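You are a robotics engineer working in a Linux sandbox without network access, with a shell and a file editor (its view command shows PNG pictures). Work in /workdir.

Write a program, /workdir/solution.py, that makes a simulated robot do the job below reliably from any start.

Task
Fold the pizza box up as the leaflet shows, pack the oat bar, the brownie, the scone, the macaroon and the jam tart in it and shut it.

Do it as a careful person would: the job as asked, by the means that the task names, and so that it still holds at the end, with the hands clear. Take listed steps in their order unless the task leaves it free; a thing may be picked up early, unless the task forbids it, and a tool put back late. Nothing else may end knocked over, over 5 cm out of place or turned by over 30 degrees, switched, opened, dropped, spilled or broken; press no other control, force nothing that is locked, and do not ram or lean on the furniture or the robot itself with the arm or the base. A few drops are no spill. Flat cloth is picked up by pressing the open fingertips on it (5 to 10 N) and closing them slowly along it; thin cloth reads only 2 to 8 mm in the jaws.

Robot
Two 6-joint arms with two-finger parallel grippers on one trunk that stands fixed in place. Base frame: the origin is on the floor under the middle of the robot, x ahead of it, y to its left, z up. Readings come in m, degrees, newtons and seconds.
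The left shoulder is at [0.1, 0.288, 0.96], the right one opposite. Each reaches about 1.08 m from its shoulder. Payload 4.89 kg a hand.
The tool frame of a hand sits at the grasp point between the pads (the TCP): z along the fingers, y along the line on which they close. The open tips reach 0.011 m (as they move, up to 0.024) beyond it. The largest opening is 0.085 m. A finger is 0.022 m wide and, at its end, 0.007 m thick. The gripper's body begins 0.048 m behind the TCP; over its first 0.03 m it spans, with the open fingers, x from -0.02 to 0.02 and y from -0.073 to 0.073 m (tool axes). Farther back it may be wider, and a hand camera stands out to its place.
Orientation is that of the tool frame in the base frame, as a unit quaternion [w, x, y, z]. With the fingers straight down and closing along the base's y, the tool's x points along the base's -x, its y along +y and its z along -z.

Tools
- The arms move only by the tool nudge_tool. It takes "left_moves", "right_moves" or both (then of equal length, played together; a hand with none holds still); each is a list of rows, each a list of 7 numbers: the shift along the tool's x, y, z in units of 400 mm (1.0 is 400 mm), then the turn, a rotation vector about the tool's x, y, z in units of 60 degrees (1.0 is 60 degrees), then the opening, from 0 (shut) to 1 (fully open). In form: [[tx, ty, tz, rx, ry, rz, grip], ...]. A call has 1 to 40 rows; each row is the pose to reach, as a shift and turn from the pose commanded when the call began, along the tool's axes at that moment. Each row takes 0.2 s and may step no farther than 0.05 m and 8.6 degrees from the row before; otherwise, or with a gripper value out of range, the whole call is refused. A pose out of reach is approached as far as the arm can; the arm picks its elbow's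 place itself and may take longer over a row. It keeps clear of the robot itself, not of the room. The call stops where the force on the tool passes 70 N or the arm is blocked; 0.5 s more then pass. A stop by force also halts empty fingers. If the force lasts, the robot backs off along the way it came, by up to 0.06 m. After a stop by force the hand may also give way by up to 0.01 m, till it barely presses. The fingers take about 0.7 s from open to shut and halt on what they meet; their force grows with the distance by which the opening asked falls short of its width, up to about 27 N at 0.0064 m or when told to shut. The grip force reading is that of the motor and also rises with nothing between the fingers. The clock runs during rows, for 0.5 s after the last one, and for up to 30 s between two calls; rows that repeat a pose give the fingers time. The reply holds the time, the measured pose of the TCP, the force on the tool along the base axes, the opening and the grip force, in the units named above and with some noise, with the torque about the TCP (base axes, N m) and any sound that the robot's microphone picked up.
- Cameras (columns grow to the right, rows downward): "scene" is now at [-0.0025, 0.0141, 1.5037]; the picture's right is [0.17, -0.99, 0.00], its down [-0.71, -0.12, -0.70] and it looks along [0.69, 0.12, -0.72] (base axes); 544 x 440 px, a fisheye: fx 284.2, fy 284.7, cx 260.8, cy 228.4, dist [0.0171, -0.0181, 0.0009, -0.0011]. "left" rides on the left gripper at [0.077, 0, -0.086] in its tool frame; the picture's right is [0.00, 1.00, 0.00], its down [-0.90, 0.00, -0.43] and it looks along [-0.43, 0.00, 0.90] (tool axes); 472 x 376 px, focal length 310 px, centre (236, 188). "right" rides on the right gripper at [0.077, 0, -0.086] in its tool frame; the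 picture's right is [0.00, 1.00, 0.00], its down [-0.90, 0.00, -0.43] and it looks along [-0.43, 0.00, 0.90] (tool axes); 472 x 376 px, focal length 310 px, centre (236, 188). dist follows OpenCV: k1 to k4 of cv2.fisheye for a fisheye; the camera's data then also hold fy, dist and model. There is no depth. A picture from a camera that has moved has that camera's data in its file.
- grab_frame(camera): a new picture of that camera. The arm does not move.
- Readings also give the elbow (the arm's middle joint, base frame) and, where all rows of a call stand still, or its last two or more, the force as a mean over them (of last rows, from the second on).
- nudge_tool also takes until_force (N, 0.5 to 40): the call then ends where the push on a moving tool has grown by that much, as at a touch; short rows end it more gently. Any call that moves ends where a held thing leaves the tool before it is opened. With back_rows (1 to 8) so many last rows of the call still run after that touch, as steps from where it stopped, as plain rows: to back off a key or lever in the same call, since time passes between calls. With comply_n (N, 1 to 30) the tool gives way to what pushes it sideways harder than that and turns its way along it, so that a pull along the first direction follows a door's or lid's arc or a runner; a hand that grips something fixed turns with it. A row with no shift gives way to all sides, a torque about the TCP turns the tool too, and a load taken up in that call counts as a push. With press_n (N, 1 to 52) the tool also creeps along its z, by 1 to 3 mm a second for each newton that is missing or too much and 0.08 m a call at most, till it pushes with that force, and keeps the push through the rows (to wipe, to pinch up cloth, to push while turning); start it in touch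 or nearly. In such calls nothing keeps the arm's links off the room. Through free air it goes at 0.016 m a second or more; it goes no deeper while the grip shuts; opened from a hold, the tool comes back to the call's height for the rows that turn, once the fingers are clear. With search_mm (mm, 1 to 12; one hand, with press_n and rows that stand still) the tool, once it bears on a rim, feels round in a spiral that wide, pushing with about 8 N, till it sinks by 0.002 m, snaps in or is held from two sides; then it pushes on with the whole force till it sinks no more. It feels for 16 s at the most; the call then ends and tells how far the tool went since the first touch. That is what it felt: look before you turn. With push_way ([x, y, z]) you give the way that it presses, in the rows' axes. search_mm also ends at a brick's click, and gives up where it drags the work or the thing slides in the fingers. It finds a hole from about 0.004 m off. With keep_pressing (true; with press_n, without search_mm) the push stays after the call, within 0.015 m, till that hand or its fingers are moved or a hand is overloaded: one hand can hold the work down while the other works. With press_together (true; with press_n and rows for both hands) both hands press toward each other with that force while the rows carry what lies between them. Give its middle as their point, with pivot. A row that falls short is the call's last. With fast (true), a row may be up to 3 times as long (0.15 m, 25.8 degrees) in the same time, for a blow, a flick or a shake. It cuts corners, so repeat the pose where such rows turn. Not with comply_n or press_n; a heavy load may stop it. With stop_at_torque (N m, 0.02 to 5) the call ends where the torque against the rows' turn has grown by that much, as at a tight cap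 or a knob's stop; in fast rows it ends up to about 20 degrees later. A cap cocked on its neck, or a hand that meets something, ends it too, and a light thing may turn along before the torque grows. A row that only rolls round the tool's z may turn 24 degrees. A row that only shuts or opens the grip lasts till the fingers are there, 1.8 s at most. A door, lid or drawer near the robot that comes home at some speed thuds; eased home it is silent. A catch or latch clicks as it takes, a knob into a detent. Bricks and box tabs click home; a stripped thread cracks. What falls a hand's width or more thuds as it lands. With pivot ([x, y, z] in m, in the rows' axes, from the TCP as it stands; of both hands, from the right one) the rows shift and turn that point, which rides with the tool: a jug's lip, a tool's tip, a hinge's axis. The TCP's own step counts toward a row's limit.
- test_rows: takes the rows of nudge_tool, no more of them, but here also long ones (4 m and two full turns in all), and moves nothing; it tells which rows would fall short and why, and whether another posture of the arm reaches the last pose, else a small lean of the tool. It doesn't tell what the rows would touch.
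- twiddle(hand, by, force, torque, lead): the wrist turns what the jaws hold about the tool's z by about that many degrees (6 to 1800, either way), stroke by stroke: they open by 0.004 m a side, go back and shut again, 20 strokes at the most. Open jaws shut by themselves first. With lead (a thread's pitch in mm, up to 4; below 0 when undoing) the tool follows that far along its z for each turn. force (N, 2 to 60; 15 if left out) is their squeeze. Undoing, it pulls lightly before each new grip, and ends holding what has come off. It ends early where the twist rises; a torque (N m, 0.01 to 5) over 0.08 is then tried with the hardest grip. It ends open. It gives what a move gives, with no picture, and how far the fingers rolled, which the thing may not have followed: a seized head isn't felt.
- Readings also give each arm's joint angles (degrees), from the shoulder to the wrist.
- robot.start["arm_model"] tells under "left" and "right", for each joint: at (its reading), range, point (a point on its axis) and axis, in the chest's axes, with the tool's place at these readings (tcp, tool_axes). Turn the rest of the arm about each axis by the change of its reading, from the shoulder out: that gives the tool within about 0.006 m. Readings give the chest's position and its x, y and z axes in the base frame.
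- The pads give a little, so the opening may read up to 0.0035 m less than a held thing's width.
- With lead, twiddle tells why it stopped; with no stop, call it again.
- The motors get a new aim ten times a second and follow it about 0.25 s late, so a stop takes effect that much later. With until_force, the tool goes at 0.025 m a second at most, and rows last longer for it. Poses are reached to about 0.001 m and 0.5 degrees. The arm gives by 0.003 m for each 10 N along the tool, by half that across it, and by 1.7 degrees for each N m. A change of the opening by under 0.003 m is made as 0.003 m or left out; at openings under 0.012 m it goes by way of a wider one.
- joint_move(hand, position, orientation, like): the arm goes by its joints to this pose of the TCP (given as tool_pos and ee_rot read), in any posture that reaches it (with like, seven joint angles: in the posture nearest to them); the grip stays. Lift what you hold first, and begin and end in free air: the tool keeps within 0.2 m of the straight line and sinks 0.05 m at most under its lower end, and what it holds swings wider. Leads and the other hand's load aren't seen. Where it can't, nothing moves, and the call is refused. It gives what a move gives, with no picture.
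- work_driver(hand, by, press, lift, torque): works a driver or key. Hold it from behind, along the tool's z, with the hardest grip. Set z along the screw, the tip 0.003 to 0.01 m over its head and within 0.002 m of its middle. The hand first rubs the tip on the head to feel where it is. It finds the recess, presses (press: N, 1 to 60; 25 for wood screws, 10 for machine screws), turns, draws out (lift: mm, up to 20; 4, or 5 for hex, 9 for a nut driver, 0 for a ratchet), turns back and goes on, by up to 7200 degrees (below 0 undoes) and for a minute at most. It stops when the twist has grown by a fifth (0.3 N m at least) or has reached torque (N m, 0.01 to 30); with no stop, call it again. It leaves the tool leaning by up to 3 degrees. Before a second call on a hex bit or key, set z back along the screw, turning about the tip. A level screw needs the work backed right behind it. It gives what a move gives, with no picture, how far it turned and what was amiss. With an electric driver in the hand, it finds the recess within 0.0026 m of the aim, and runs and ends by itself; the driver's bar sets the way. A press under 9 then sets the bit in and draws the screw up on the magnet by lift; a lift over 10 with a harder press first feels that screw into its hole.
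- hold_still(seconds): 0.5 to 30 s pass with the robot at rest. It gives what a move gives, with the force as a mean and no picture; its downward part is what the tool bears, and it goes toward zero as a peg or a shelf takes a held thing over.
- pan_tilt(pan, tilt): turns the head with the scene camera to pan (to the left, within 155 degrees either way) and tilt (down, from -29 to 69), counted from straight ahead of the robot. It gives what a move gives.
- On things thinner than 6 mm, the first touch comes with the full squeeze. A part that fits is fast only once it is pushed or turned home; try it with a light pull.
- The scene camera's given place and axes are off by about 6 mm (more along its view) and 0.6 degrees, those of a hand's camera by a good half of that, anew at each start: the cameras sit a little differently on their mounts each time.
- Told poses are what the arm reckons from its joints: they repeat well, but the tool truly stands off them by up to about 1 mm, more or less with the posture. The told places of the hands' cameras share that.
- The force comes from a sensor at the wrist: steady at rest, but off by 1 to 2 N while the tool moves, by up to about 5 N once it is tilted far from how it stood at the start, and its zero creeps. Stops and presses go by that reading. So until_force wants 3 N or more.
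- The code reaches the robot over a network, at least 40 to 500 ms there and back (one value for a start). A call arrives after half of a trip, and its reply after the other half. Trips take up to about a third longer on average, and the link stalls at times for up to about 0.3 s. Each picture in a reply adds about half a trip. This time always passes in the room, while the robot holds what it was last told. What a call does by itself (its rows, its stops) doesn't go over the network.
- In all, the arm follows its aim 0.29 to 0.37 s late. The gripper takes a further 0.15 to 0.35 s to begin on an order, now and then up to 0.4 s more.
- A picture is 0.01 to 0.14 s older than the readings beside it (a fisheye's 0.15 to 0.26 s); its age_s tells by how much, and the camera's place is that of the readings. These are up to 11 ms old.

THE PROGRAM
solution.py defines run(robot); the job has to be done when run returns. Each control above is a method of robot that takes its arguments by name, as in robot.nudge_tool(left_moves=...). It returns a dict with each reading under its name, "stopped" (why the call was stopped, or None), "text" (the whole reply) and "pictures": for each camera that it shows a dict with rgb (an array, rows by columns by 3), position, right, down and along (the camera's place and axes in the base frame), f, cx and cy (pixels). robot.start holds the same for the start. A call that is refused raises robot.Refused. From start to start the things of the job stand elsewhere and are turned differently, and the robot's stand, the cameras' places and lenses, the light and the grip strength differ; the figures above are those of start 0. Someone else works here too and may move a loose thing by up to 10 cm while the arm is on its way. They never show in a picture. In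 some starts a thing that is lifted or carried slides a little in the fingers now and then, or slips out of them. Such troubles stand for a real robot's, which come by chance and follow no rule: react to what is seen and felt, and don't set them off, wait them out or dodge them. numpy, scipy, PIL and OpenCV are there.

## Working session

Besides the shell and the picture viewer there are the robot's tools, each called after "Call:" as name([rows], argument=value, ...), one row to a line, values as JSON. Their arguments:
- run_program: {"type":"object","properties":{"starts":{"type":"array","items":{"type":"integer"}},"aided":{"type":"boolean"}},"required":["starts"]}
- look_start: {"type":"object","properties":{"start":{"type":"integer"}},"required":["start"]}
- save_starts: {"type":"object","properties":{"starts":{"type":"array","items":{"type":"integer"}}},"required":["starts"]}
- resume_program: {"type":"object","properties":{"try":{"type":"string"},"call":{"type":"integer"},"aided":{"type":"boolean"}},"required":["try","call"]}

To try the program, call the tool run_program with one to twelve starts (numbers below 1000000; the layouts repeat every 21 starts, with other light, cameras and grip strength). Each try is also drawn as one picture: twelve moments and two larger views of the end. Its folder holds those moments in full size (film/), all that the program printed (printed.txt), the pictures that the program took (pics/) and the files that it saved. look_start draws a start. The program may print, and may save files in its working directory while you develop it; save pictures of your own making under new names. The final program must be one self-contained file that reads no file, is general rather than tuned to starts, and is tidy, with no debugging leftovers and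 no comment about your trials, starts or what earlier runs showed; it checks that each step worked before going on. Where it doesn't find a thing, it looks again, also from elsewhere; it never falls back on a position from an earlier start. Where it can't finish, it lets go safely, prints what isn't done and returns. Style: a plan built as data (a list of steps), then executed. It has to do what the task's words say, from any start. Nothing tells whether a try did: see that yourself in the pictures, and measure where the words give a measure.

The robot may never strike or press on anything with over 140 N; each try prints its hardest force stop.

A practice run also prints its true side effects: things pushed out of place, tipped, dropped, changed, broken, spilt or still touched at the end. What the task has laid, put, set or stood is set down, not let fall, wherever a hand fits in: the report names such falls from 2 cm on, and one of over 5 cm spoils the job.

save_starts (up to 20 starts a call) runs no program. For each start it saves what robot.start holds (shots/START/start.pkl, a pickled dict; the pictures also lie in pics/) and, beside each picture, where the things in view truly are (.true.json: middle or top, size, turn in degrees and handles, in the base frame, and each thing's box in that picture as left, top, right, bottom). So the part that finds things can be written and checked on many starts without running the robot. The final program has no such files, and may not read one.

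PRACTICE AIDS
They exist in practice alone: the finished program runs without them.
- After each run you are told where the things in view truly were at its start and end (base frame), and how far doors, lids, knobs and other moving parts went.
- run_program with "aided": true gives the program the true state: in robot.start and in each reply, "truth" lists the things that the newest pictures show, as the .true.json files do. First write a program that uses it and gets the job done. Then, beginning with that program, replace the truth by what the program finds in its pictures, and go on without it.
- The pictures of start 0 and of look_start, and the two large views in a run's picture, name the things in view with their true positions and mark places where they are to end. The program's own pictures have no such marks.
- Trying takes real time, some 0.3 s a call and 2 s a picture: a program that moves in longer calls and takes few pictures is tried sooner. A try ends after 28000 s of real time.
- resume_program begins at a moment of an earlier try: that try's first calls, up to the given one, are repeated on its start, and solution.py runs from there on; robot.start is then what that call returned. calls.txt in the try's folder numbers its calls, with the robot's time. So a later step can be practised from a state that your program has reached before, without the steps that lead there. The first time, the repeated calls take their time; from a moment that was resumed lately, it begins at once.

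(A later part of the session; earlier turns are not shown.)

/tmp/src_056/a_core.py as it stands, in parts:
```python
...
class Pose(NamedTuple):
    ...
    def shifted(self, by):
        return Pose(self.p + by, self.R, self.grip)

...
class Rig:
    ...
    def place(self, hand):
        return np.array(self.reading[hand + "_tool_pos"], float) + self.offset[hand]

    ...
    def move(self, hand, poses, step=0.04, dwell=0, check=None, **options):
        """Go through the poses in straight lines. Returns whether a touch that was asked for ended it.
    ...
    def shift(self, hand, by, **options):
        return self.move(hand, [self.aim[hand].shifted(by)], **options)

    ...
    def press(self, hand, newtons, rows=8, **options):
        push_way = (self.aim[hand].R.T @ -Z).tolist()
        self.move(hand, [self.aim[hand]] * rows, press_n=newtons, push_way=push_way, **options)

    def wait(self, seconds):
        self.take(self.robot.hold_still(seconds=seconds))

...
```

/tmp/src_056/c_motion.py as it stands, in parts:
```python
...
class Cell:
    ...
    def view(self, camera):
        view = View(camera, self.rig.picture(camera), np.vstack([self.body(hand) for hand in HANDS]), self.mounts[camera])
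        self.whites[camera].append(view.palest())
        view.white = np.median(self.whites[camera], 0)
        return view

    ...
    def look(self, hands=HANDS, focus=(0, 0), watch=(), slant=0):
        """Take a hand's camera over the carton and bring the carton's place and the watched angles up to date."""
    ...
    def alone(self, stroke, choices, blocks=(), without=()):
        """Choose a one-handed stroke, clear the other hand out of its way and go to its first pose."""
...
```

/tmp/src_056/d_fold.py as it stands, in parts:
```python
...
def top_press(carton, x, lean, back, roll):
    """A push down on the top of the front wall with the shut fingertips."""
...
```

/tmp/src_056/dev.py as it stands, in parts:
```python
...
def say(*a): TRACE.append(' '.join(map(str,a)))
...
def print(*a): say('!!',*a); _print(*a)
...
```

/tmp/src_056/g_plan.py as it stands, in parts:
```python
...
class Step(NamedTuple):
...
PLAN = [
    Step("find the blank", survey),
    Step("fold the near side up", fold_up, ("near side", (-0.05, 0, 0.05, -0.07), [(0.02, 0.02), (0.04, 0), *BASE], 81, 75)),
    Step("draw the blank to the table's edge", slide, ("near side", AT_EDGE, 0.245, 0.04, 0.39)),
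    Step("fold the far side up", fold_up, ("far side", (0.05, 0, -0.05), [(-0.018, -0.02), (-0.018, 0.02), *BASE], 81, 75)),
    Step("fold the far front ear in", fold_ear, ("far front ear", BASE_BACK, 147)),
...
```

```bash
cd /workdir && ls runs/004_start10/pics runs/005_start18/pics | grep png | tr '\n' ' '; cat runs/005_start18/solution.py | tail -40 | cut -c1-200
```

```text
000_left.png 000_right.png 000_scene.png 002_right.png 005_right.png 007_right.png 010_right.png 012_right.png 016_right.png 018_right.png 021_right.png 023_right.png 000_left.png 000_right.png 000_scene.png 007_right.png 011_right.png 014_right.png 018_right.png 021_right.png 025_right.png 027_right.png 030_right.png 032_right.png 036_left.png     q=Rot.from_matrix(R).as_quat(); return [float(q[3]),float(q[0]),float(q[1]),float(q[2])]
def rot(axis,deg):
    a=np.array(axis,float); return Rot.from_rotvec(a/np.linalg.norm(a)*math.radians(deg)).as_matrix()
DOWN=np.diag([-1.,1,-1])
class Bot:
    def __init__(s,robot):
        s.r=robot; s.last=robot.start; s.cmd={}; s.grip={}
        for h in('left','right'):
            s.sync(h); s.grip[h]=min(1,s.last[h+'_gripper_width']/0.085)
    def sync(s,h): s.cmd[h]=(np.array(s.last[h+'_tool_pos']),q2R(s.last[h+'_ee_rot']))
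    def go(s,h,p,R=None,g=None,step=0.04,astep=8,**kw):
        p0,R0=s.cmd[h]; R=R0 if R is None else R; p=np.array(p,float); g=s.grip[h] if g is None else g
        rv=Rot.from_matrix(R0.T@R).as_rotvec()
        n=max(1,math.ceil(np.linalg.norm(p-p0)/step),math.ceil(np.degrees(np.linalg.norm(rv))/astep))
        rows=[list(R0.T@(p-p0)*k/n/0.4)+list(np.degrees(rv)*k/n/60)+[g] for k in range(1,n+1)]
        s.last=s.r.nudge_tool(**{h+'_moves':[[float(v) for v in r] for r in rows]},**kw)
        s.cmd[h]=(p,R); s.grip[h]=g
        if s.last['stopped']: s.sync(h)
        return s.last
def run(robot):
    b=Bot(robot)
    b.go('left',[0.5,0.15,1.0],DOWN)
    # right camera looks along +y horizontally
    Rz=rot([0,0,1],90)
    R=Rz@rot([0,1,0],-64.5)@DOWN
    b.go('right',[0.5,-0.10,1.09],Rz@DOWN)
    r=b.go('right',[0.5,-0.02,1.07],R); print(r['text'])
    for yaw in (0,90):
        for g in (1,0.5,0):
            r=b.go('left',[0.5,0.15,1.0],rot([0,0,1],yaw)@DOWN,g=g)
            r=robot.hold_still(seconds=1); print(r['left_tool_pos'],r['left_ee_rot'],r['left_gripper_width'],r['left_finger_force'])
            robot.grab_frame(camera='right')
    r=b.go('right',[0.5,-0.17,1.15],R); print(r['text'])
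    robot.grab_frame(camera='right')
    r=b.go('left',[0.5,0.15,1.0],DOWN,g=1)
    robot.grab_frame(camera='right')
    r=b.go('left',[0.5,0.15,1.0],rot([0,0,1],-90)@DOWN,g=1)
    robot.grab_frame(camera='right')
    r=b.go('left',[0.5,0.15,1.0],g=0);robot.hold_still(seconds=1)
    robot.grab_frame(camera='left')
```

```bash
cd /workdir && python3 - <<'E'
import cv2,glob,numpy as np
fs=sorted(glob.glob('runs/004_start10/pics/0*_right.png'))[1:7]
ims=[cv2.imread(f) for f in fs]
cv2.imwrite('view/a.png',np.vstack([np.hstack(ims[:3]),np.hstack(ims[3:6])]))
print(fs)
E
```

```text
['runs/004_start10/pics/002_right.png', 'runs/004_start10/pics/005_right.png', 'runs/004_start10/pics/007_right.png', 'runs/004_start10/pics/010_right.png', 'runs/004_start10/pics/012_right.png', 'runs/004_start10/pics/016_right.png']
```

View /workdir/view/a.png

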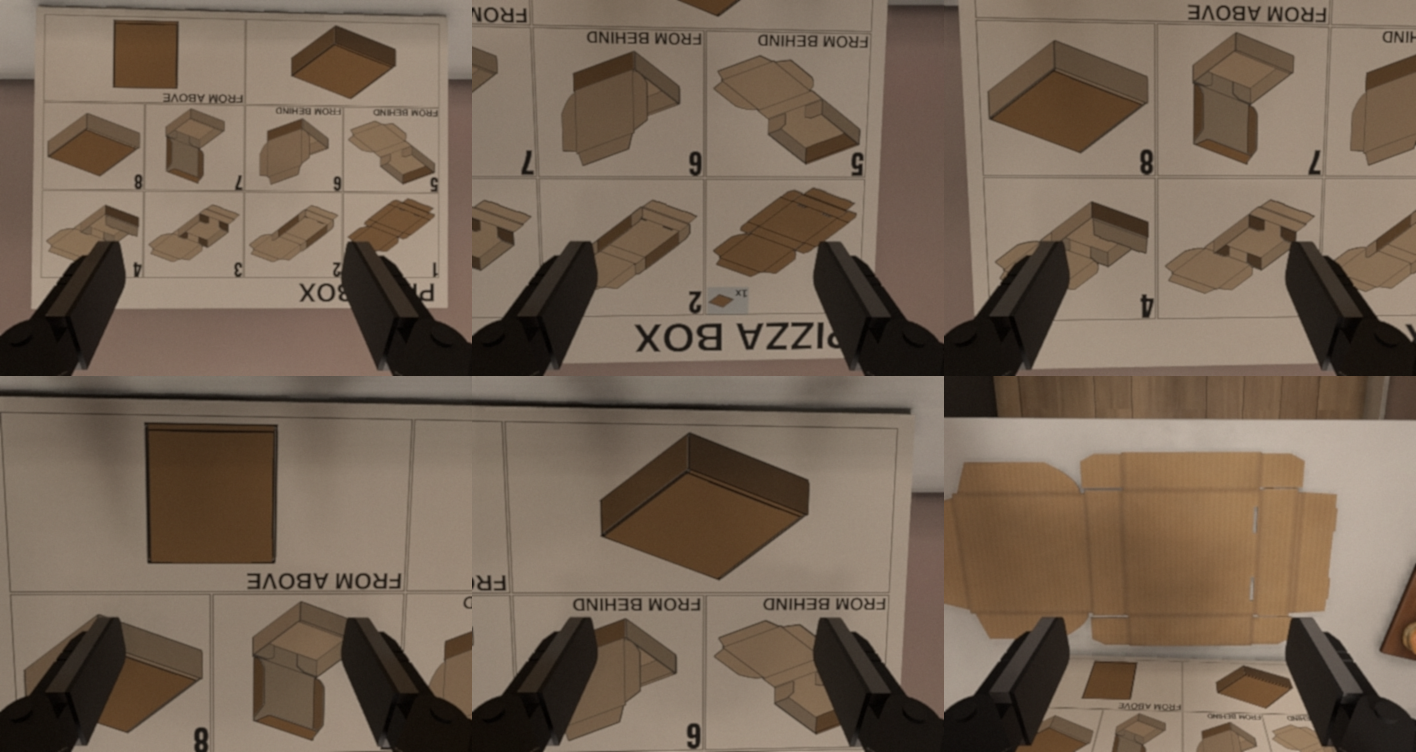

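```bash
cd /workdir && cat tools/resume.py; cat src/exp.py; grep -n '^== ' runs/056_start369/trace.txt | head -14; sed -n 210,220p runs/056_start369/calls.txt | cut -c1-200
```

```text
"""resume.py RUN 'step prefix' ['last step prefix'] [extra.py]: builds solution.py that goes on from that step."""
import sys,os,pickle,base64,subprocess
sys.path.insert(0,'/workdir/tools'); os.chdir('/workdir'); subprocess.run('./build.sh')
from lg import *
run,pre=sys.argv[1:3]; last=sys.argv[3] if len(sys.argv)>3 else ''
name=lambda p:[s.says for s in S.PLAN if s.says.startswith(p)][0]
f=f'runs/{run}/snaps.pkl'
if os.path.exists(f):
    d=[v for k,v in pickle.load(open(f,'rb')).items() if k.startswith(pre)][0]
else:
    L=log(run); k=[i for i,e in enumerate(L) if e['step'].startswith(pre)][0]; e=L[k]
    calls=[l.split() for l in open(f'runs/{run}/calls.txt')]; grabs=[int(c[0]) for c in calls if c[-1]=='grab_frame']
    d=dict(carton=e['carton'],table=e['table'],fixtures=e['fixtures'],pastries=e['pastries'],mounts={x['camera']:x['mount'] for x in L},call=grabs[k-1]-1 if k>8 else 26,
           lens={x['camera']:{a:b for a,b in x['picture'].items() if a!='rgb'} for x in L})
d['step']=name(os.environ.get('AS',pre))
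open('src/res.py','w').write(f"import pickle,base64\nRESUME=pickle.loads(base64.b64decode({base64.b64encode(pickle.dumps(d))!r}))\nONLY={last and name(last)!r}\n"+(open(sys.argv[4]).read() if len(sys.argv)>4 else ''))
subprocess.run(['./build.sh','res.py']); print('try',run,'call',d['call'])
ATTEMPTS=1
def grip_exp(cell):
    rig=cell.rig; seed=int(abs(cell.carton.centre[0])*1e6+cell.whites['left'][0][0]*1000); ch=np.random.default_rng(seed)
    order=ch.permutation(8)[:6]%4
    SQ={'oat bar':(1.5,2.2,4.0),'brownie':(2.5,3.6,8),'scone':(3,4.5,9),'jam tart':(3.5,4.8,9),'macaroon':(1.8,2.4,3.1)}
    for k,(name,lengthwise) in enumerate([('oat bar',0),('oat bar',90),('brownie',0),('scone',0),('jam tart',0)]):
      try:
        kind=PASTRIES[name]; pastry=seek(cell,name); width=kind.size[0 if lengthwise else 1]; grip=width/STROKE
        def stroke(_,roll,lean):
            x,y=swing(X,Y,pastry.yaw+roll+lengthwise); R=axes(leaning(x,lean),x)
            tips=-R[:,2]*tip_depth(grip)-0.006*math.tan(math.radians(lean))*x
            take=Pose(pastry.foot+tips*[1,1,0]+(0.002+tip_reach(R,-Z,grip))*Z,R,min(1.0,grip+0.018/STROKE))
            return 0.0002*abs(lean),[take.shifted(0.08*Z),take]
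        loose=[pastry_block(o,f) for o,f in cell.pastries.items() if o!=name]
        hand,choice,_,poses=cell.alone(stroke,[range(0,360,kind.turns),(0,-12,12,-24,24,-34,34)],loose,without=['board'])
        if not lower(rig,hand,poses[1]): raise Failed('down')
        S=order[k]; T=(width-SQ[name][S%3]/1000)/STROKE; mm=0.001/STROKE; out=[]
        def raw(gs,dz=0):
            rig.take(rig.robot.nudge_tool(**{hand+'_moves':[[0,0,dz*((i+1)%2),0,0,0,float(g)] for i,g in enumerate(gs)]})); return 's' if rig.reading['stopped'] else ''
        cell.view(hand); first=len(LOG)-1
        for n in range(8):
            t0=rig.reading['t']
            f=raw([T+3.5*mm]*3) if S==3 else ''
            f+=raw([T]*5)
            w0=rig.width(hand); dt=rig.reading['t']-t0
            if f: raw([T]*3)
            g=rig.grip_force(hand); out.append(f"{f}{w0*1000:.1f}>{rig.width(hand)*1000:.1f}/{g:.1f}({dt:.1f})")
            raw([poses[1].grip]*2)
        cell.view(hand)
        say('EXP',S,name,lengthwise,round(T*85,1),first,' '.join(out))
        rig.aim[hand]=rig.measured(hand,poses[1].grip); rig.shift(hand,0.09*Z,step=0.02)
      except Failed as e: print(name,e); withdraw(cell)
PLAN[1:]=[Step('exp',grip_exp)]
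2:== find the blank
38:== fold the near side up
77:== draw the blank to the table's edge
99:== fold the far side up
137:== fold the far front ear in
147:== fold the near front ear in
162:== fold the near back ear in
184:== fold the far back ear in
199:== stand the front wall up
236:== roll the front wall over its ears and lock it
273:== bring the lid within reach of both hands
294:== fold the back wall up
313:== lay the lid on the table
324:== fold the near wing up
210 537.3 s nudge_tool
211 539.6 s nudge_tool
212 541.3 s nudge_tool
213 543.5 s nudge_tool
214 545.4 s nudge_tool
215 546.9 s nudge_tool
216 548.1 s nudge_tool
217 549.6 s nudge_tool
218 554.0 s nudge_tool
219 556.5 s nudge_tool
220 557.7 s hold_still
```

```bash
cd /workdir && cat > src/exp.py <<'E'
ATTEMPTS=1
def tell(cell,hand,what):
    cell.view(hand); T=cell.T
    say('EXP',what,[T.get('pizza box '+n,{}).get('now') for n in('front wall','wall top','inner wall')],cell.rig.clicks)
def seat_exp(cell):
    rig=cell.rig
    cell.look(); 
    for x,dy,newtons in ((0,-0.002,20),(0,-0.002,35),(0.05,-0.002,50),(-0.05,-0.002,50)):
        def stroke(carton,*c):
            cost,poses=top_press(carton,x,*c); return cost,[p.shifted(dy*carton.y) for p in poses]
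        hand,choice,_,poses=cell.alone(stroke,[(0,-15,15),(0,),(0,180)])
        tell(cell,hand,f'before {choice}')
        rig.move(hand,[poses[1].shifted(0.008*Z)],step=0.02)
        rig.press(hand,newtons,keep_pressing=True)
        tell(cell,hand,f'pressed {x} {newtons} {(rig.place(hand)-poses[1].p).round(4)}')
        rig.wait(4)
        rig.shift(hand,0.05*Z,step=0.015)
        tell(cell,hand,'after')
        rig.wait(15)
        tell(cell,hand,'15 s')
PLAN[1:]=[Step(s.says,seat_exp) for s in PLAN if s.says.startswith('bring')]
E
python3 tools/resume.py 056_start369 'bring' '' src/exp.py
```

```text
try 056_start369 call 217
```

Call:
resume_program(try="056_start369", call=217, aided=true)

```text
start 369: the program ran to its end; ended at 687 s after 60 calls; force stops 0; side effects: none; picture: runs/057_start369/film.png
truly, at the start (base frame, m): pizza box middle [0.725, 0.065, 0.741], turned -165.0 degrees; oat bar middle [0.728, 0.333, 0.76], turned -164.0 degrees; pizza box inside top [0.726, 0.064, 0.743], turned -165.0 degrees; brownie middle [0.822, 0.366, 0.762], turned 116.0 degrees; scone middle [0.665, 0.398, 0.763], turned 130.0 degrees; macaroon middle [0.746, 0.43, 0.763], turned 20.0 degrees; jam tart middle [0.83, 0.458, 0.76], turned 20.0 degrees; pizza box right side middle [0.613, 0.035, 0.741], turned to 0.0 degrees (shut 90.0, open 0.0); pizza box right back ear middle [0.644, -0.082, 0.741], turned to 0.0 degrees (shut 90.0, open 0.0); pizza box right front ear middle [0.581, 0.154, 0.741], turned to -0.0 degrees (shut 90.0, open 0.0); pizza box back wall middle [0.757, -0.053, 0.741], turned to -0.0 degrees (shut 90.0, open 0.0); pizza box front wall middle [0.694, 0.183, 0.741], turned to -0.0 degrees (shut 90.0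, open 0.0); pizza box wall top middle [0.687, 0.21, 0.741], turned to -0.0 degrees (shut 90.0, open 0.0); pizza box right lid wing middle [0.684, -0.196, 0.741], turned to 0.0 degrees (shut 90.0, open 0.0); pizza box inner wall middle [0.68, 0.237, 0.741], turned to 0.0 degrees (shut 90.0, open 0.0); pizza box lid middle [0.787, -0.165, 0.741], turned to 0.0 degrees (shut 90.0, open 0.0)
truly, at the end (base frame, m): pizza box middle [0.634, 0.019, 0.742], turned 175.0 degrees; oat bar middle [0.728, 0.333, 0.76], turned -164.0 degrees; pizza box inside top [0.633, 0.017, 0.743], turned 175.0 degrees; brownie middle [0.822, 0.366, 0.762], turned 116.0 degrees; scone middle [0.665, 0.398, 0.763], turned 130.0 degrees; macaroon middle [0.746, 0.43, 0.763], turned 20.0 degrees; jam tart middle [0.83, 0.458, 0.76], turned 20.0 degrees; pizza box wall top middle [0.642, 0.112, 0.792], turned to 90.4 degrees (shut 90.0, open 0.0); pizza box inner wall middle [0.642, 0.108, 0.767], turned to 88.8 degrees (shut 90.0, open 0.0); pizza box front wall middle [0.643, 0.116, 0.767], turned to 89.4 degrees (shut 90.0, open 0.0); pizza box right side middle [0.542, 0.027, 0.767], turned to 89.5 degrees (shut 90.0, open 0.0); pizza box left side middle [0.725, 0.011, 0.767], turned to 89.5 degrees (shut 90.0, open 0.0); pizza box right back ear middle [0.562, -0.068, 0.767], turned to 89.8 degrees (shut 90.0, open 0.0); pizza box left back ear middle [0.688, -0.08, 0.767], turned to 89.0 degrees (shut 90.0, open 0.0); pizza box back wall middle [0.622, -0.102, 0.742], turned to -0.1 degrees (shut 90.0, open 0.0); serving board middle [0.761, 0.389, 0.745], turned 110.0 degrees
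truly, parts that move: pizza box right side turns from 90 (shut) to 0 (open) degrees: 0 at the start, 0 to 136.1 on the way, 89.5 at the end; pizza box right back ear turns from 90 (shut) to 0 (open) degrees: 0 at the start, -3.3 to 151.2 on the way, 89.8 at the end; pizza box right front ear turns from 90 (shut) to 0 (open) degrees: -0 at the start, -3.3 to 147.2 on the way, 89.6 at the end; pizza box back wall turns from 90 (shut) to 0 (open) degrees: -0 at the start, -0.1 to 0.3 on the way, -0.1 at the end; pizza box front wall turns from 90 (shut) to 0 (open) degrees: -0 at the start, -0.2 to 94.2 on the way, 89.4 at the end; pizza box wall top turns from 90 (shut) to 0 (open) degrees: -0 at the start, -0.2 to 91.8 on the way, 90.4 at the end; pizza box right lid wing turns from 90 (shut) to 0 (open) degrees: 0 at the start, 0 to 0 on the way, 0 at the end; pizza box inner wall turns from 90 (shut) to 0 (open) degrees: 0 at the start, 0 to 122.6 on the way, 88.8 at the end
The box is folded, packed and shut.
```

```bash
cd /workdir && grep 'EXP\|press<' runs/057_start369/trace.txt | cut -c1-220
```

```text
EXP before (0, 0, 0) [89.6, 78.3, 100.7] 0
226 567.9 left press<seat_exp n8 {'press_n': 20, 'keep_pressing': True} p[0.6402, 0.1073, 0.8175] F[-4.0, 0.2, 19.6] w0.0 g19.1 oF[1.0, -0.0, -0.0]  
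EXP pressed 0 20 [ 0.0004 -0.0006  0.0036] [89.9, 78.4, 100.6] 0
EXP after [89.5, 78.5, 100.5] 0
EXP 15 s [89.5, 78.5, 100.5] 0
EXP before (0, 0, 0) [89.5, 78.5, 100.5] 0
240 599.0 left press<seat_exp n8 {'press_n': 35, 'keep_pressing': True} p[0.6398, 0.1064, 0.8166] F[-8.2, 0.9, 34.4] w0.0 g19.4 oF[1.0, 0.0, 0.0]  
EXP pressed 0 35 [ 0.     -0.0015  0.0027] [90.5, 88.4, 92.2] 0
EXP after [89.4, 87.9, 91.3] 0
EXP 15 s [89.4, 87.9, 91.3] 0
EXP before (0, 0, 0) [89.4, 87.9, 91.3] 0
254 630.4 left press<seat_exp n8 {'press_n': 50, 'keep_pressing': True} p[0.6902, 0.1027, 0.8162] F[-12.3, 2.7, 50.4] w0.0 g18.7 oF[1.0, -0.0, 0.0]  
EXP pressed 0.05 50 [ 0.0006 -0.0006  0.0023] [90.5, 91.1, 89.4] 0
EXP after [89.4, 90.3, 88.9] 0
EXP 15 s [89.4, 90.3, 88.9] 0
EXP before (0, 0, 0) [89.4, 90.3, 88.9] 0
268 661.8 left press<seat_exp n8 {'press_n': 50, 'keep_pressing': True} p[0.5906, 0.1114, 0.8161] F[-11.2, 2.2, 49.4] w0.0 g19.4 oF[0.0, -0.0, -0.0]  
EXP pressed -0.05 50 [ 0.0006 -0.0011  0.0022] [90.5, 91.7, 88.8] 0
EXP after [89.4, 90.4, 88.8] 0
EXP 15 s [89.4, 90.4, 88.8] 0
```

```bash
cd /workdir && sed -n 455,545p runs/056_start371/trace.txt | grep -v 'hold_still\|grab_frame' | cut -c1-200 | head -80; for r in runs/055_* runs/056_*; do echo "$r $(grep -h '# pried' $r/trace.txt | awk '{printf "%s ", $NF}')"; done
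```

```text
370 1105.6 right rise<let_go<hold n2  p[0.3833, -0.5535, 0.8418] F[-1.0, 0.7, 1.0] w0.0423 g0.1 oF[0.0, -0.0, 0.0]  
371 1107.7 right park<make_way<hold<together n6  p[0.3882, -0.6101, 1.0407] F[0.3, 0.9, 0.1] w0.0423 g0.0 oF[0.0, -0.0, 0.0]  
372 1117.5 left join<travel<hold<together n40  p[0.409, -0.4896, 0.865] F[0.2, -0.1, -0.5] w0.0428 g0.1 oF[0.0, 1.0, 0.0]  
373 1119.3 left join<travel<hold<together n5  p[0.4042, -0.4941, 0.8528] F[0.6, -0.3, -0.2] w0.0428 g0.1 oF[0.0, 1.0, 0.0]  
374 1123.6 left hold<together<lift_edge<fold_up n17 {'until_force': 8} p[0.4041, -0.494, 0.7722] F[1.0, -0.2, -0.8] w0.0428 g0.0 oF[-0.0, 1.0, -0.0]  
375 1126.7 left press<hold<together<lift_edge n8 {'press_n': 40, 'keep_pressing': True} p[0.4047, -0.4937, 0.7666] F[-3.2, 8.5, 40.2] w0.0449 g10.9 oF[0.0, 1.0, 0.0]  
376 1130.2 right join<travel<look<together n8  p[0.4456, -0.5442, 0.9512] F[-0.1, 1.3, 0.2] w0.0848 g0.0 oF[-3.0, 8.0, 40.0]  
     look 38 right ok moved [-0.9 -2. ] err [-0.8 -1. ] 0.2 
379 1137.1 right join<travel<together<lift_edge n21  p[0.4434, -0.6804, 0.8446] F[-0.4, 2.2, 1.3] w0.0 g33.8 oF[-3.0, 8.0, 41.0]  
380 1138.6 right lift_edge<fold_up n3  p[0.4438, -0.6804, 0.7711] F[-0.4, 1.5, 0.9] w0.0 g33.7 oF[-4.0, 8.0, 40.0]  
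381 1141.1 right lift_edge<fold_up n11 {'until_force': 4} p[0.4437, -0.6807, 0.7651] F[-0.6, 1.1, 2.3] w0.0 g33.6 oF[-3.0, 8.0, 40.0] stopped in row 9 (right hand): the force on the tool changed by as
382 1142.3 right lift_edge<fold_up n2  p[0.4433, -0.6802, 0.7651] F[0.4, 1.0, 1.5] w0.0 g33.6 oF[-3.0, 8.0, 40.0]  
383 1145.3 right lift_edge<fold_up n16 {'until_force': 4} p[0.4382, -0.6757, 0.7651] F[0.3, 0.6, 0.9] w0.0 g32.5 oF[-3.0, 8.0, 40.0] stopped in row 11 (right hand): the force on the tool changed by as
384 1147.2 right lift_edge<fold_up n5  p[0.4377, -0.6753, 0.7654] F[8.4, -7.0, 0.2] w0.0 g32.1 oF[-3.0, 8.0, 41.0]  
385 1148.9 right lift_edge<fold_up n4  p[0.4365, -0.6752, 0.7657] F[9.8, -10.5, 0.5] w0.0 g31.0 oF[-4.0, 9.0, 41.0]  
386 1150.7 right along_arc<lift_edge<fold_up n5  p[0.4309, -0.6679, 0.7792] F[0.1, 1.0, 0.6] w0.0 g33.6 oF[-3.0, 8.0, 40.0]  
   # pried far wing right 11.3 -0.6
387 1152.0 right lift_edge<fold_up n2  p[0.4489, -0.6851, 0.7838] F[-0.9, 1.9, 1.1] w0.0 g33.4 oF[-4.0, 8.0, 40.0]  
388 1153.1 right lift_edge<fold_up n1  p[0.4432, -0.6795, 0.7719] F[0.3, 0.7, 1.3] w0.0 g34.5 oF[-4.0, 9.0, 41.0]  
389 1155.6 right lift_edge<fold_up n11 {'until_force': 4} p[0.4428, -0.6799, 0.765] F[0.1, 1.6, 2.1] w0.0 g33.6 oF[-4.0, 8.0, 40.0] stopped in row 9 (right hand): the force on the tool changed by as m
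390 1156.8 right lift_edge<fold_up n2  p[0.4429, -0.6799, 0.765] F[-0.4, 1.7, 2.1] w0.0 g33.7 oF[-3.0, 8.0, 40.0]  
391 1159.8 right lift_edge<fold_up n16 {'until_force': 4} p[0.4378, -0.675, 0.7655] F[-0.2, 1.0, 0.8] w0.0 g33.2 oF[-4.0, 8.0, 40.0] stopped in row 11 (right hand): the force on the tool changed by as
392 1161.7 right lift_edge<fold_up n5  p[0.4373, -0.6746, 0.7657] F[9.0, -7.3, 1.0] w0.0 g31.6 oF[-4.0, 8.0, 41.0]  
393 1163.2 right lift_edge<fold_up n3  p[0.4367, -0.6745, 0.7658] F[9.6, -9.1, 0.8] w0.0 g31.9 oF[-4.0, 8.0, 40.0]  
394 1165.1 right along_arc<lift_edge<fold_up n5  p[0.4299, -0.6683, 0.7796] F[-0.1, 1.6, 0.5] w0.0 g33.5 oF[-4.0, 8.0, 40.0]  
   # pried far wing right 13.0 -0.4
395 1166.4 right lift_edge<fold_up n2  p[0.4488, -0.6854, 0.7841] F[-0.6, 1.8, 0.7] w0.0 g33.5 oF[-4.0, 7.0, 41.0]  
396 1167.5 right lift_edge<fold_up n1  p[0.4428, -0.6805, 0.7718] F[0.1, 1.7, 1.4] w0.0 g33.8 oF[-4.0, 8.0, 40.0]  
397 1169.9 right lift_edge<fold_up n11 {'until_force': 4} p[0.4428, -0.6803, 0.7652] F[-0.3, 1.8, 2.4] w0.0 g33.8 oF[-4.0, 7.0, 40.0] stopped in row 9 (right hand): the force on the tool changed by as
398 1171.2 right lift_edge<fold_up n2  p[0.4428, -0.6803, 0.7652] F[-0.5, 1.8, 1.8] w0.0 g33.8 oF[-4.0, 7.0, 40.0]  
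399 1174.2 right lift_edge<fold_up n16 {'until_force': 4} p[0.4369, -0.6747, 0.7651] F[-0.4, 0.8, 1.7] w0.0 g34.3 oF[-4.0, 7.0, 40.0] stopped in row 11 (right hand): the force on the tool changed by a
400 1176.2 right lift_edge<fold_up n5  p[0.4365, -0.6742, 0.7654] F[9.2, -7.3, 1.7] w0.0 g32.3 oF[-4.0, 8.0, 41.0]  
401 1177.7 right lift_edge<fold_up n3  p[0.4359, -0.674, 0.7655] F[10.5, -9.4, 1.2] w0.0 g31.6 oF[-4.0, 7.0, 40.0]  
402 1179.5 right along_arc<lift_edge<fold_up n5  p[0.4296, -0.6684, 0.7798] F[-0.2, 1.7, 1.1] w0.0 g33.8 oF[-4.0, 7.0, 40.0]  
   # pried far wing right 13.3 -0.0
403 1180.8 right lift_edge<fold_up n2  p[0.4479, -0.6846, 0.7844] F[-0.6, 2.3, 0.4] w0.0 g33.6 oF[-4.0, 7.0, 40.0]  
404 1181.9 right lift_edge<fold_up n1  p[0.4429, -0.68, 0.7721] F[0.0, 0.9, 1.2] w0.0 g33.6 oF[-4.0, 8.0, 40.0]  
405 1184.5 right lift_edge<fold_up n11 {'until_force': 4} p[0.4431, -0.6804, 0.7649] F[0.0, 1.8, 1.4] w0.0 g33.7 oF[-4.0, 7.0, 40.0] stopped in row 9 (right hand): the force on the tool changed by as 
406 1185.9 right lift_edge<fold_up n2  p[0.4428, -0.6799, 0.7649] F[0.2, 1.8, 1.1] w0.0 g33.8 oF[-4.0, 6.0, 40.0]  
407 1189.1 right lift_edge<fold_up n16 {'until_force': 4} p[0.4367, -0.6737, 0.765] F[-0.4, 1.4, 1.2] w0.0 g33.8 oF[-4.0, 7.0, 40.0] stopped in row 12 (right hand): the force on the tool changed by as
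408 1191.0 right lift_edge<fold_up n5  p[0.4357, -0.6732, 0.7653] F[9.8, -4.7, 1.4] w0.0 g31.5 oF[-5.0, 7.0, 40.0]  
409 1192.4 right lift_edge<fold_up n3  p[0.4352, -0.6731, 0.7655] F[10.1, -9.1, 1.0] w0.0 g32.1 oF[-5.0, 7.0, 40.0]  
410 1194.3 right along_arc<lift_edge<fold_up n5  p[0.4289, -0.6668, 0.7795] F[0.0, 1.5, 0.7] w0.0 g33.8 oF[-4.0, 6.0, 40.0]  
   # pried far wing right 11.4 -0.1
411 1195.6 right lift_edge<fold_up n2  p[0.4471, -0.6843, 0.7844] F[-0.4, 2.3, 1.1] w0.0 g33.4 oF[-5.0, 7.0, 40.0]  
!! fold the far wing up: the far wing did not come up with the finger
412 1204.5 right back_out<withdraw n40  p[0.4319, -0.6707, 0.7663] F[-2.2, 2.4, 7.6] w0.0 g32.5 oF[-4.0, 6.0, 39.0]  
413 1213.4 right back_out<withdraw n40  p[0.4403, -0.6772, 0.7654] F[-0.6, 1.8, 1.0] w0.0 g34.1 oF[-4.0, 5.0, 40.0]  
414 1222.3 right back_out<withdraw n40  p[0.4431, -0.6806, 0.7709] F[-0.9, 1.4, 0.7] w0.0 g33.9 oF[-4.0, 5.0, 40.0]  
415 1224.0 right back_out<withdraw n4  p[0.443, -0.6801, 0.8403] F[-0.5, 2.1, 0.7] w0.0 g33.8 oF[-4.0, 4.0, 39.0]  
416 1225.4 left let_go<withdraw n3  p[0.4036, -0.4938, 0.7758] F[0.7, 0.3, -1.1] w0.0423 g0.1 oF[-0.0, 2.0, 0.0] stopped in row 3 (left hand): the held thing left the tool; the commanded pose is now t
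417 1226.9 left let_go<withdraw n3  p[0.4041, -0.4943, 0.8068] F[0.3, 0.3, -1.5] w0.0423 g0.0 oF[-0.0, 2.0, 1.0]  
418 1228.1 left rise<let_go<withdraw n2  p[0.4042, -0.4944, 0.8421] F[0.4, 0.3, -1.5] w0.0423 g0.1 oF[-0.0, 2.0, 0.0]  
419 1233.4 left park<find_again n22  p[0.331, 0.1516, 1.2395] F[0.2, 0.4, -0.4] w0.0423 g0.0 oF[-0.0, 1.0, 0.0]  
420 1237.6 right park<find_again n12  p[0.3266, -0.6884, 1.2406] F[0.0, 1.5, 0.1] w0.0 g34.1 oF[-0.0, 0.0, -0.0]  
421 1239.0 pan_tilt head_view<clear_view<find_again
424 1243.9 right clear_view<find_again n11  p[0.4246, -0.3213, 1.2403] F[-0.2, 0.6, 0.4] w0.0 g33.9 oF[-0.0, 0.0, -1.0]  
   # again 0.106 [0.005 0.    0.   ] 0.0
427 1249.4 right join<travel<look<find_again n12  p[0.5259, -0.3021, 0.9521] F[0.2, 1.1, 0.9] w0.0848 g0.1 oF[-0.0, 0.0, -1.0]  
     look 41 right ok moved [ 2.5 -2.3] err [2.2 0.7] -0.1 {'fwg': 3}
430 1254.3 right park<make_way<hold<together n10  p[0.3871, -0.6106, 1.0396] F[0.0, 1.4, 0.5] w0.0848 g0.1 oF[0.0, -0.0, -1.0]  
431 1260.5 left join<travel<hold<together n22  p[0.4047, -0.4951, 0.8536] F[0.7, 0.9, -1.3] w0.0423 g0.1 oF[0.0, 1.0, -0.0]  
432 1265.7 left hold<together<lift_edge<fold_up n17 {'until_force': 8} p[0.4039, -0.4956, 0.7719] F[1.0, 0.0, -0.8] w0.0423 g0.1 oF[0.0, 2.0, -0.0]  
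433 1268.1 left press<hold<together<lift_edge n8 {'press_n': 40, 'keep_pressing': True} p[0.4048, -0.496, 0.7665] F[-2.5, 7.8, 38.9] w0.0449 g10.5 oF[0.0, 1.0, 0.0]  
434 1276.0 right join<travel<look<together n33  p[0.4455, -0.544, 0.9516] F[-0.1, 1.2, 0.6] w0.0848 g0.0 oF[-2.0, 7.0, 38.0]  
     true {'fwg': 3}
     look 42 right ok moved [-3.2 -1.7] err [-1.  -0.6] -0.0 
437 1282.8 right join<travel<together<lift_edge n21  p[0.4365, -0.6812, 0.8442] F[0.3, 1.3, 0.7] w0.0 g34.0 oF[-2.0, 7.0, 39.0]  
438 1285.2 right lift_edge<fold_up n3  p[0.4372, -0.6824, 0.7716] F[-0.3, 1.6, 0.9] w0.0 g34.0 oF[-2.0, 6.0, 39.0]  
439 1287.7 right lift_edge<fold_up n11 {'until_force': 4} p[0.4373, -0.6821, 0.7653] F[-0.6, 1.4, 2.0] w0.0 g33.5 oF[-2.0, 6.0, 39.0] stopped in row 9 (right hand): the force on the tool changed by as
440 1289.0 right lift_edge<fold_up n2  p[0.4374, -0.6821, 0.7653] F[-0.1, 1.6, 2.0] w0.0 g34.0 oF[-2.0, 6.0, 39.0]  
441 1291.8 right lift_edge<fold_up n16 {'until_force': 4} p[0.4325, -0.6773, 0.7653] F[-0.3, 1.4, 0.3] w0.0 g34.1 oF[-2.0, 6.0, 39.0] stopped in row 10 (right hand): the force on the tool changed by a
442 1293.7 right lift_edge<fold_up n5  p[0.432, -0.6764, 0.7654] F[8.8, -7.7, 0.8] w0.0 g32.3 oF[-2.0, 6.0, 39.0]  
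443 1295.2 right lift_edge<fold_up n3  p[0.4312, -0.6766, 0.7655] F[8.9, -9.6, 0.4] w0.0 g32.0 oF[-3.0, 7.0, 39.0]  
444 1297.0 right along_arc<lift_edge<fold_up n5  p[0.4278, -0.6737, 0.7811] F[7.2, -9.6, 0.1] w0.0 g32.4 oF[-3.0, 7.0, 39.0]  
   # pried far wing right 12.9 11.0
445 1300.5 right along_arc<lift_edge<fold_up n13  p[0.4187, -0.6646, 0.7964] F[5.8, -6.4, 6.0] w0.0 g32.3 oF[-3.0, 6.0, 39.0]  
   # lifted 8.9
446 1301.8 right lift_edge<fold_up n2  p[0.4345, -0.6786, 0.7985] F[-0.5, 1.4, 0.5] w0.0 g34.5 oF[-3.0, 7.0, 39.0]  
447 1303.1 right rise<lift_edge<fold_up n2  p[0.4341, -0.6787, 0.8428] F[0.2, 1.4, 0.9] w0.0 g33.5 oF[-3.0, 6.0, 38.0]  
runs/055_start315 9.4 11.8 16.6 11.0 13.0 17.5 
runs/055_start316 11.1 9.1 15.8 10.5 13.0 19.4 
runs/055_start318 14.1 14.1 15.9 12.3 -0.4 13.7 17.3 
runs/055_start320 -0.4 14.0 12.3 16.2 12.1 12.7 16.6 
runs/055_start322 10.6 12.2 18.8 12.3 12.9 16.5 
runs/055_start329 11.8 13.5 15.4 
runs/055_start331 -0.9 12.3 14.1 14.9 11.6 15.9 16.7 
runs/055_start335 11.5 13.9 15.2 12.3 13.6 16.7 
runs/055_start339 12.6 15.7 15.1 13.7 15.6 17.7 
runs/055_start350 
runs/055_start352 11.3 14.5 15.9 11.4 15.8 18.0 
runs/055_start356 10.0 14.8 15.7 12.5 14.8 17.8 
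runs/056_start360 13.1 15.1 16.9 11.6 13.9 16.8 
runs/056_start363 0.2 0.7 13.2 13.3 16.5 11.0 13.8 17.7 
runs/056_start365 11.5 13.0 15.4 11.5 12.0 17.1 
runs/056_start366 -0.7 1.1 14.9 12.1 16.3 10.7 12.7 17.0 
runs/056_start368 -0.5 12.2 12.6 17.5 11.0 12.2 15.7 
runs/056_start369 10.9 13.6 18.6 11.7 11.3 16.8 
runs/056_start371 13.6 16.5 13.4 15.0 10.2 -0.6 -0.4 -0.0 -0.1 11.0 17.7 
runs/056_start372 12.6 12.0 16.9 12.9 14.1 18.4 
runs/056_start373 11.9 14.5 16.0 10.3 15.7 16.6 
runs/056_start377 10.7 13.1 14.0 12.2 14.8 16.7 
runs/056_start392 -1.4 -0.6 -0.5 15.5 14.1 15.8 11.7 13.6 15.9 
runs/056_start413 14.1 13.4 15.7 11.2 12.4 15.9 
```

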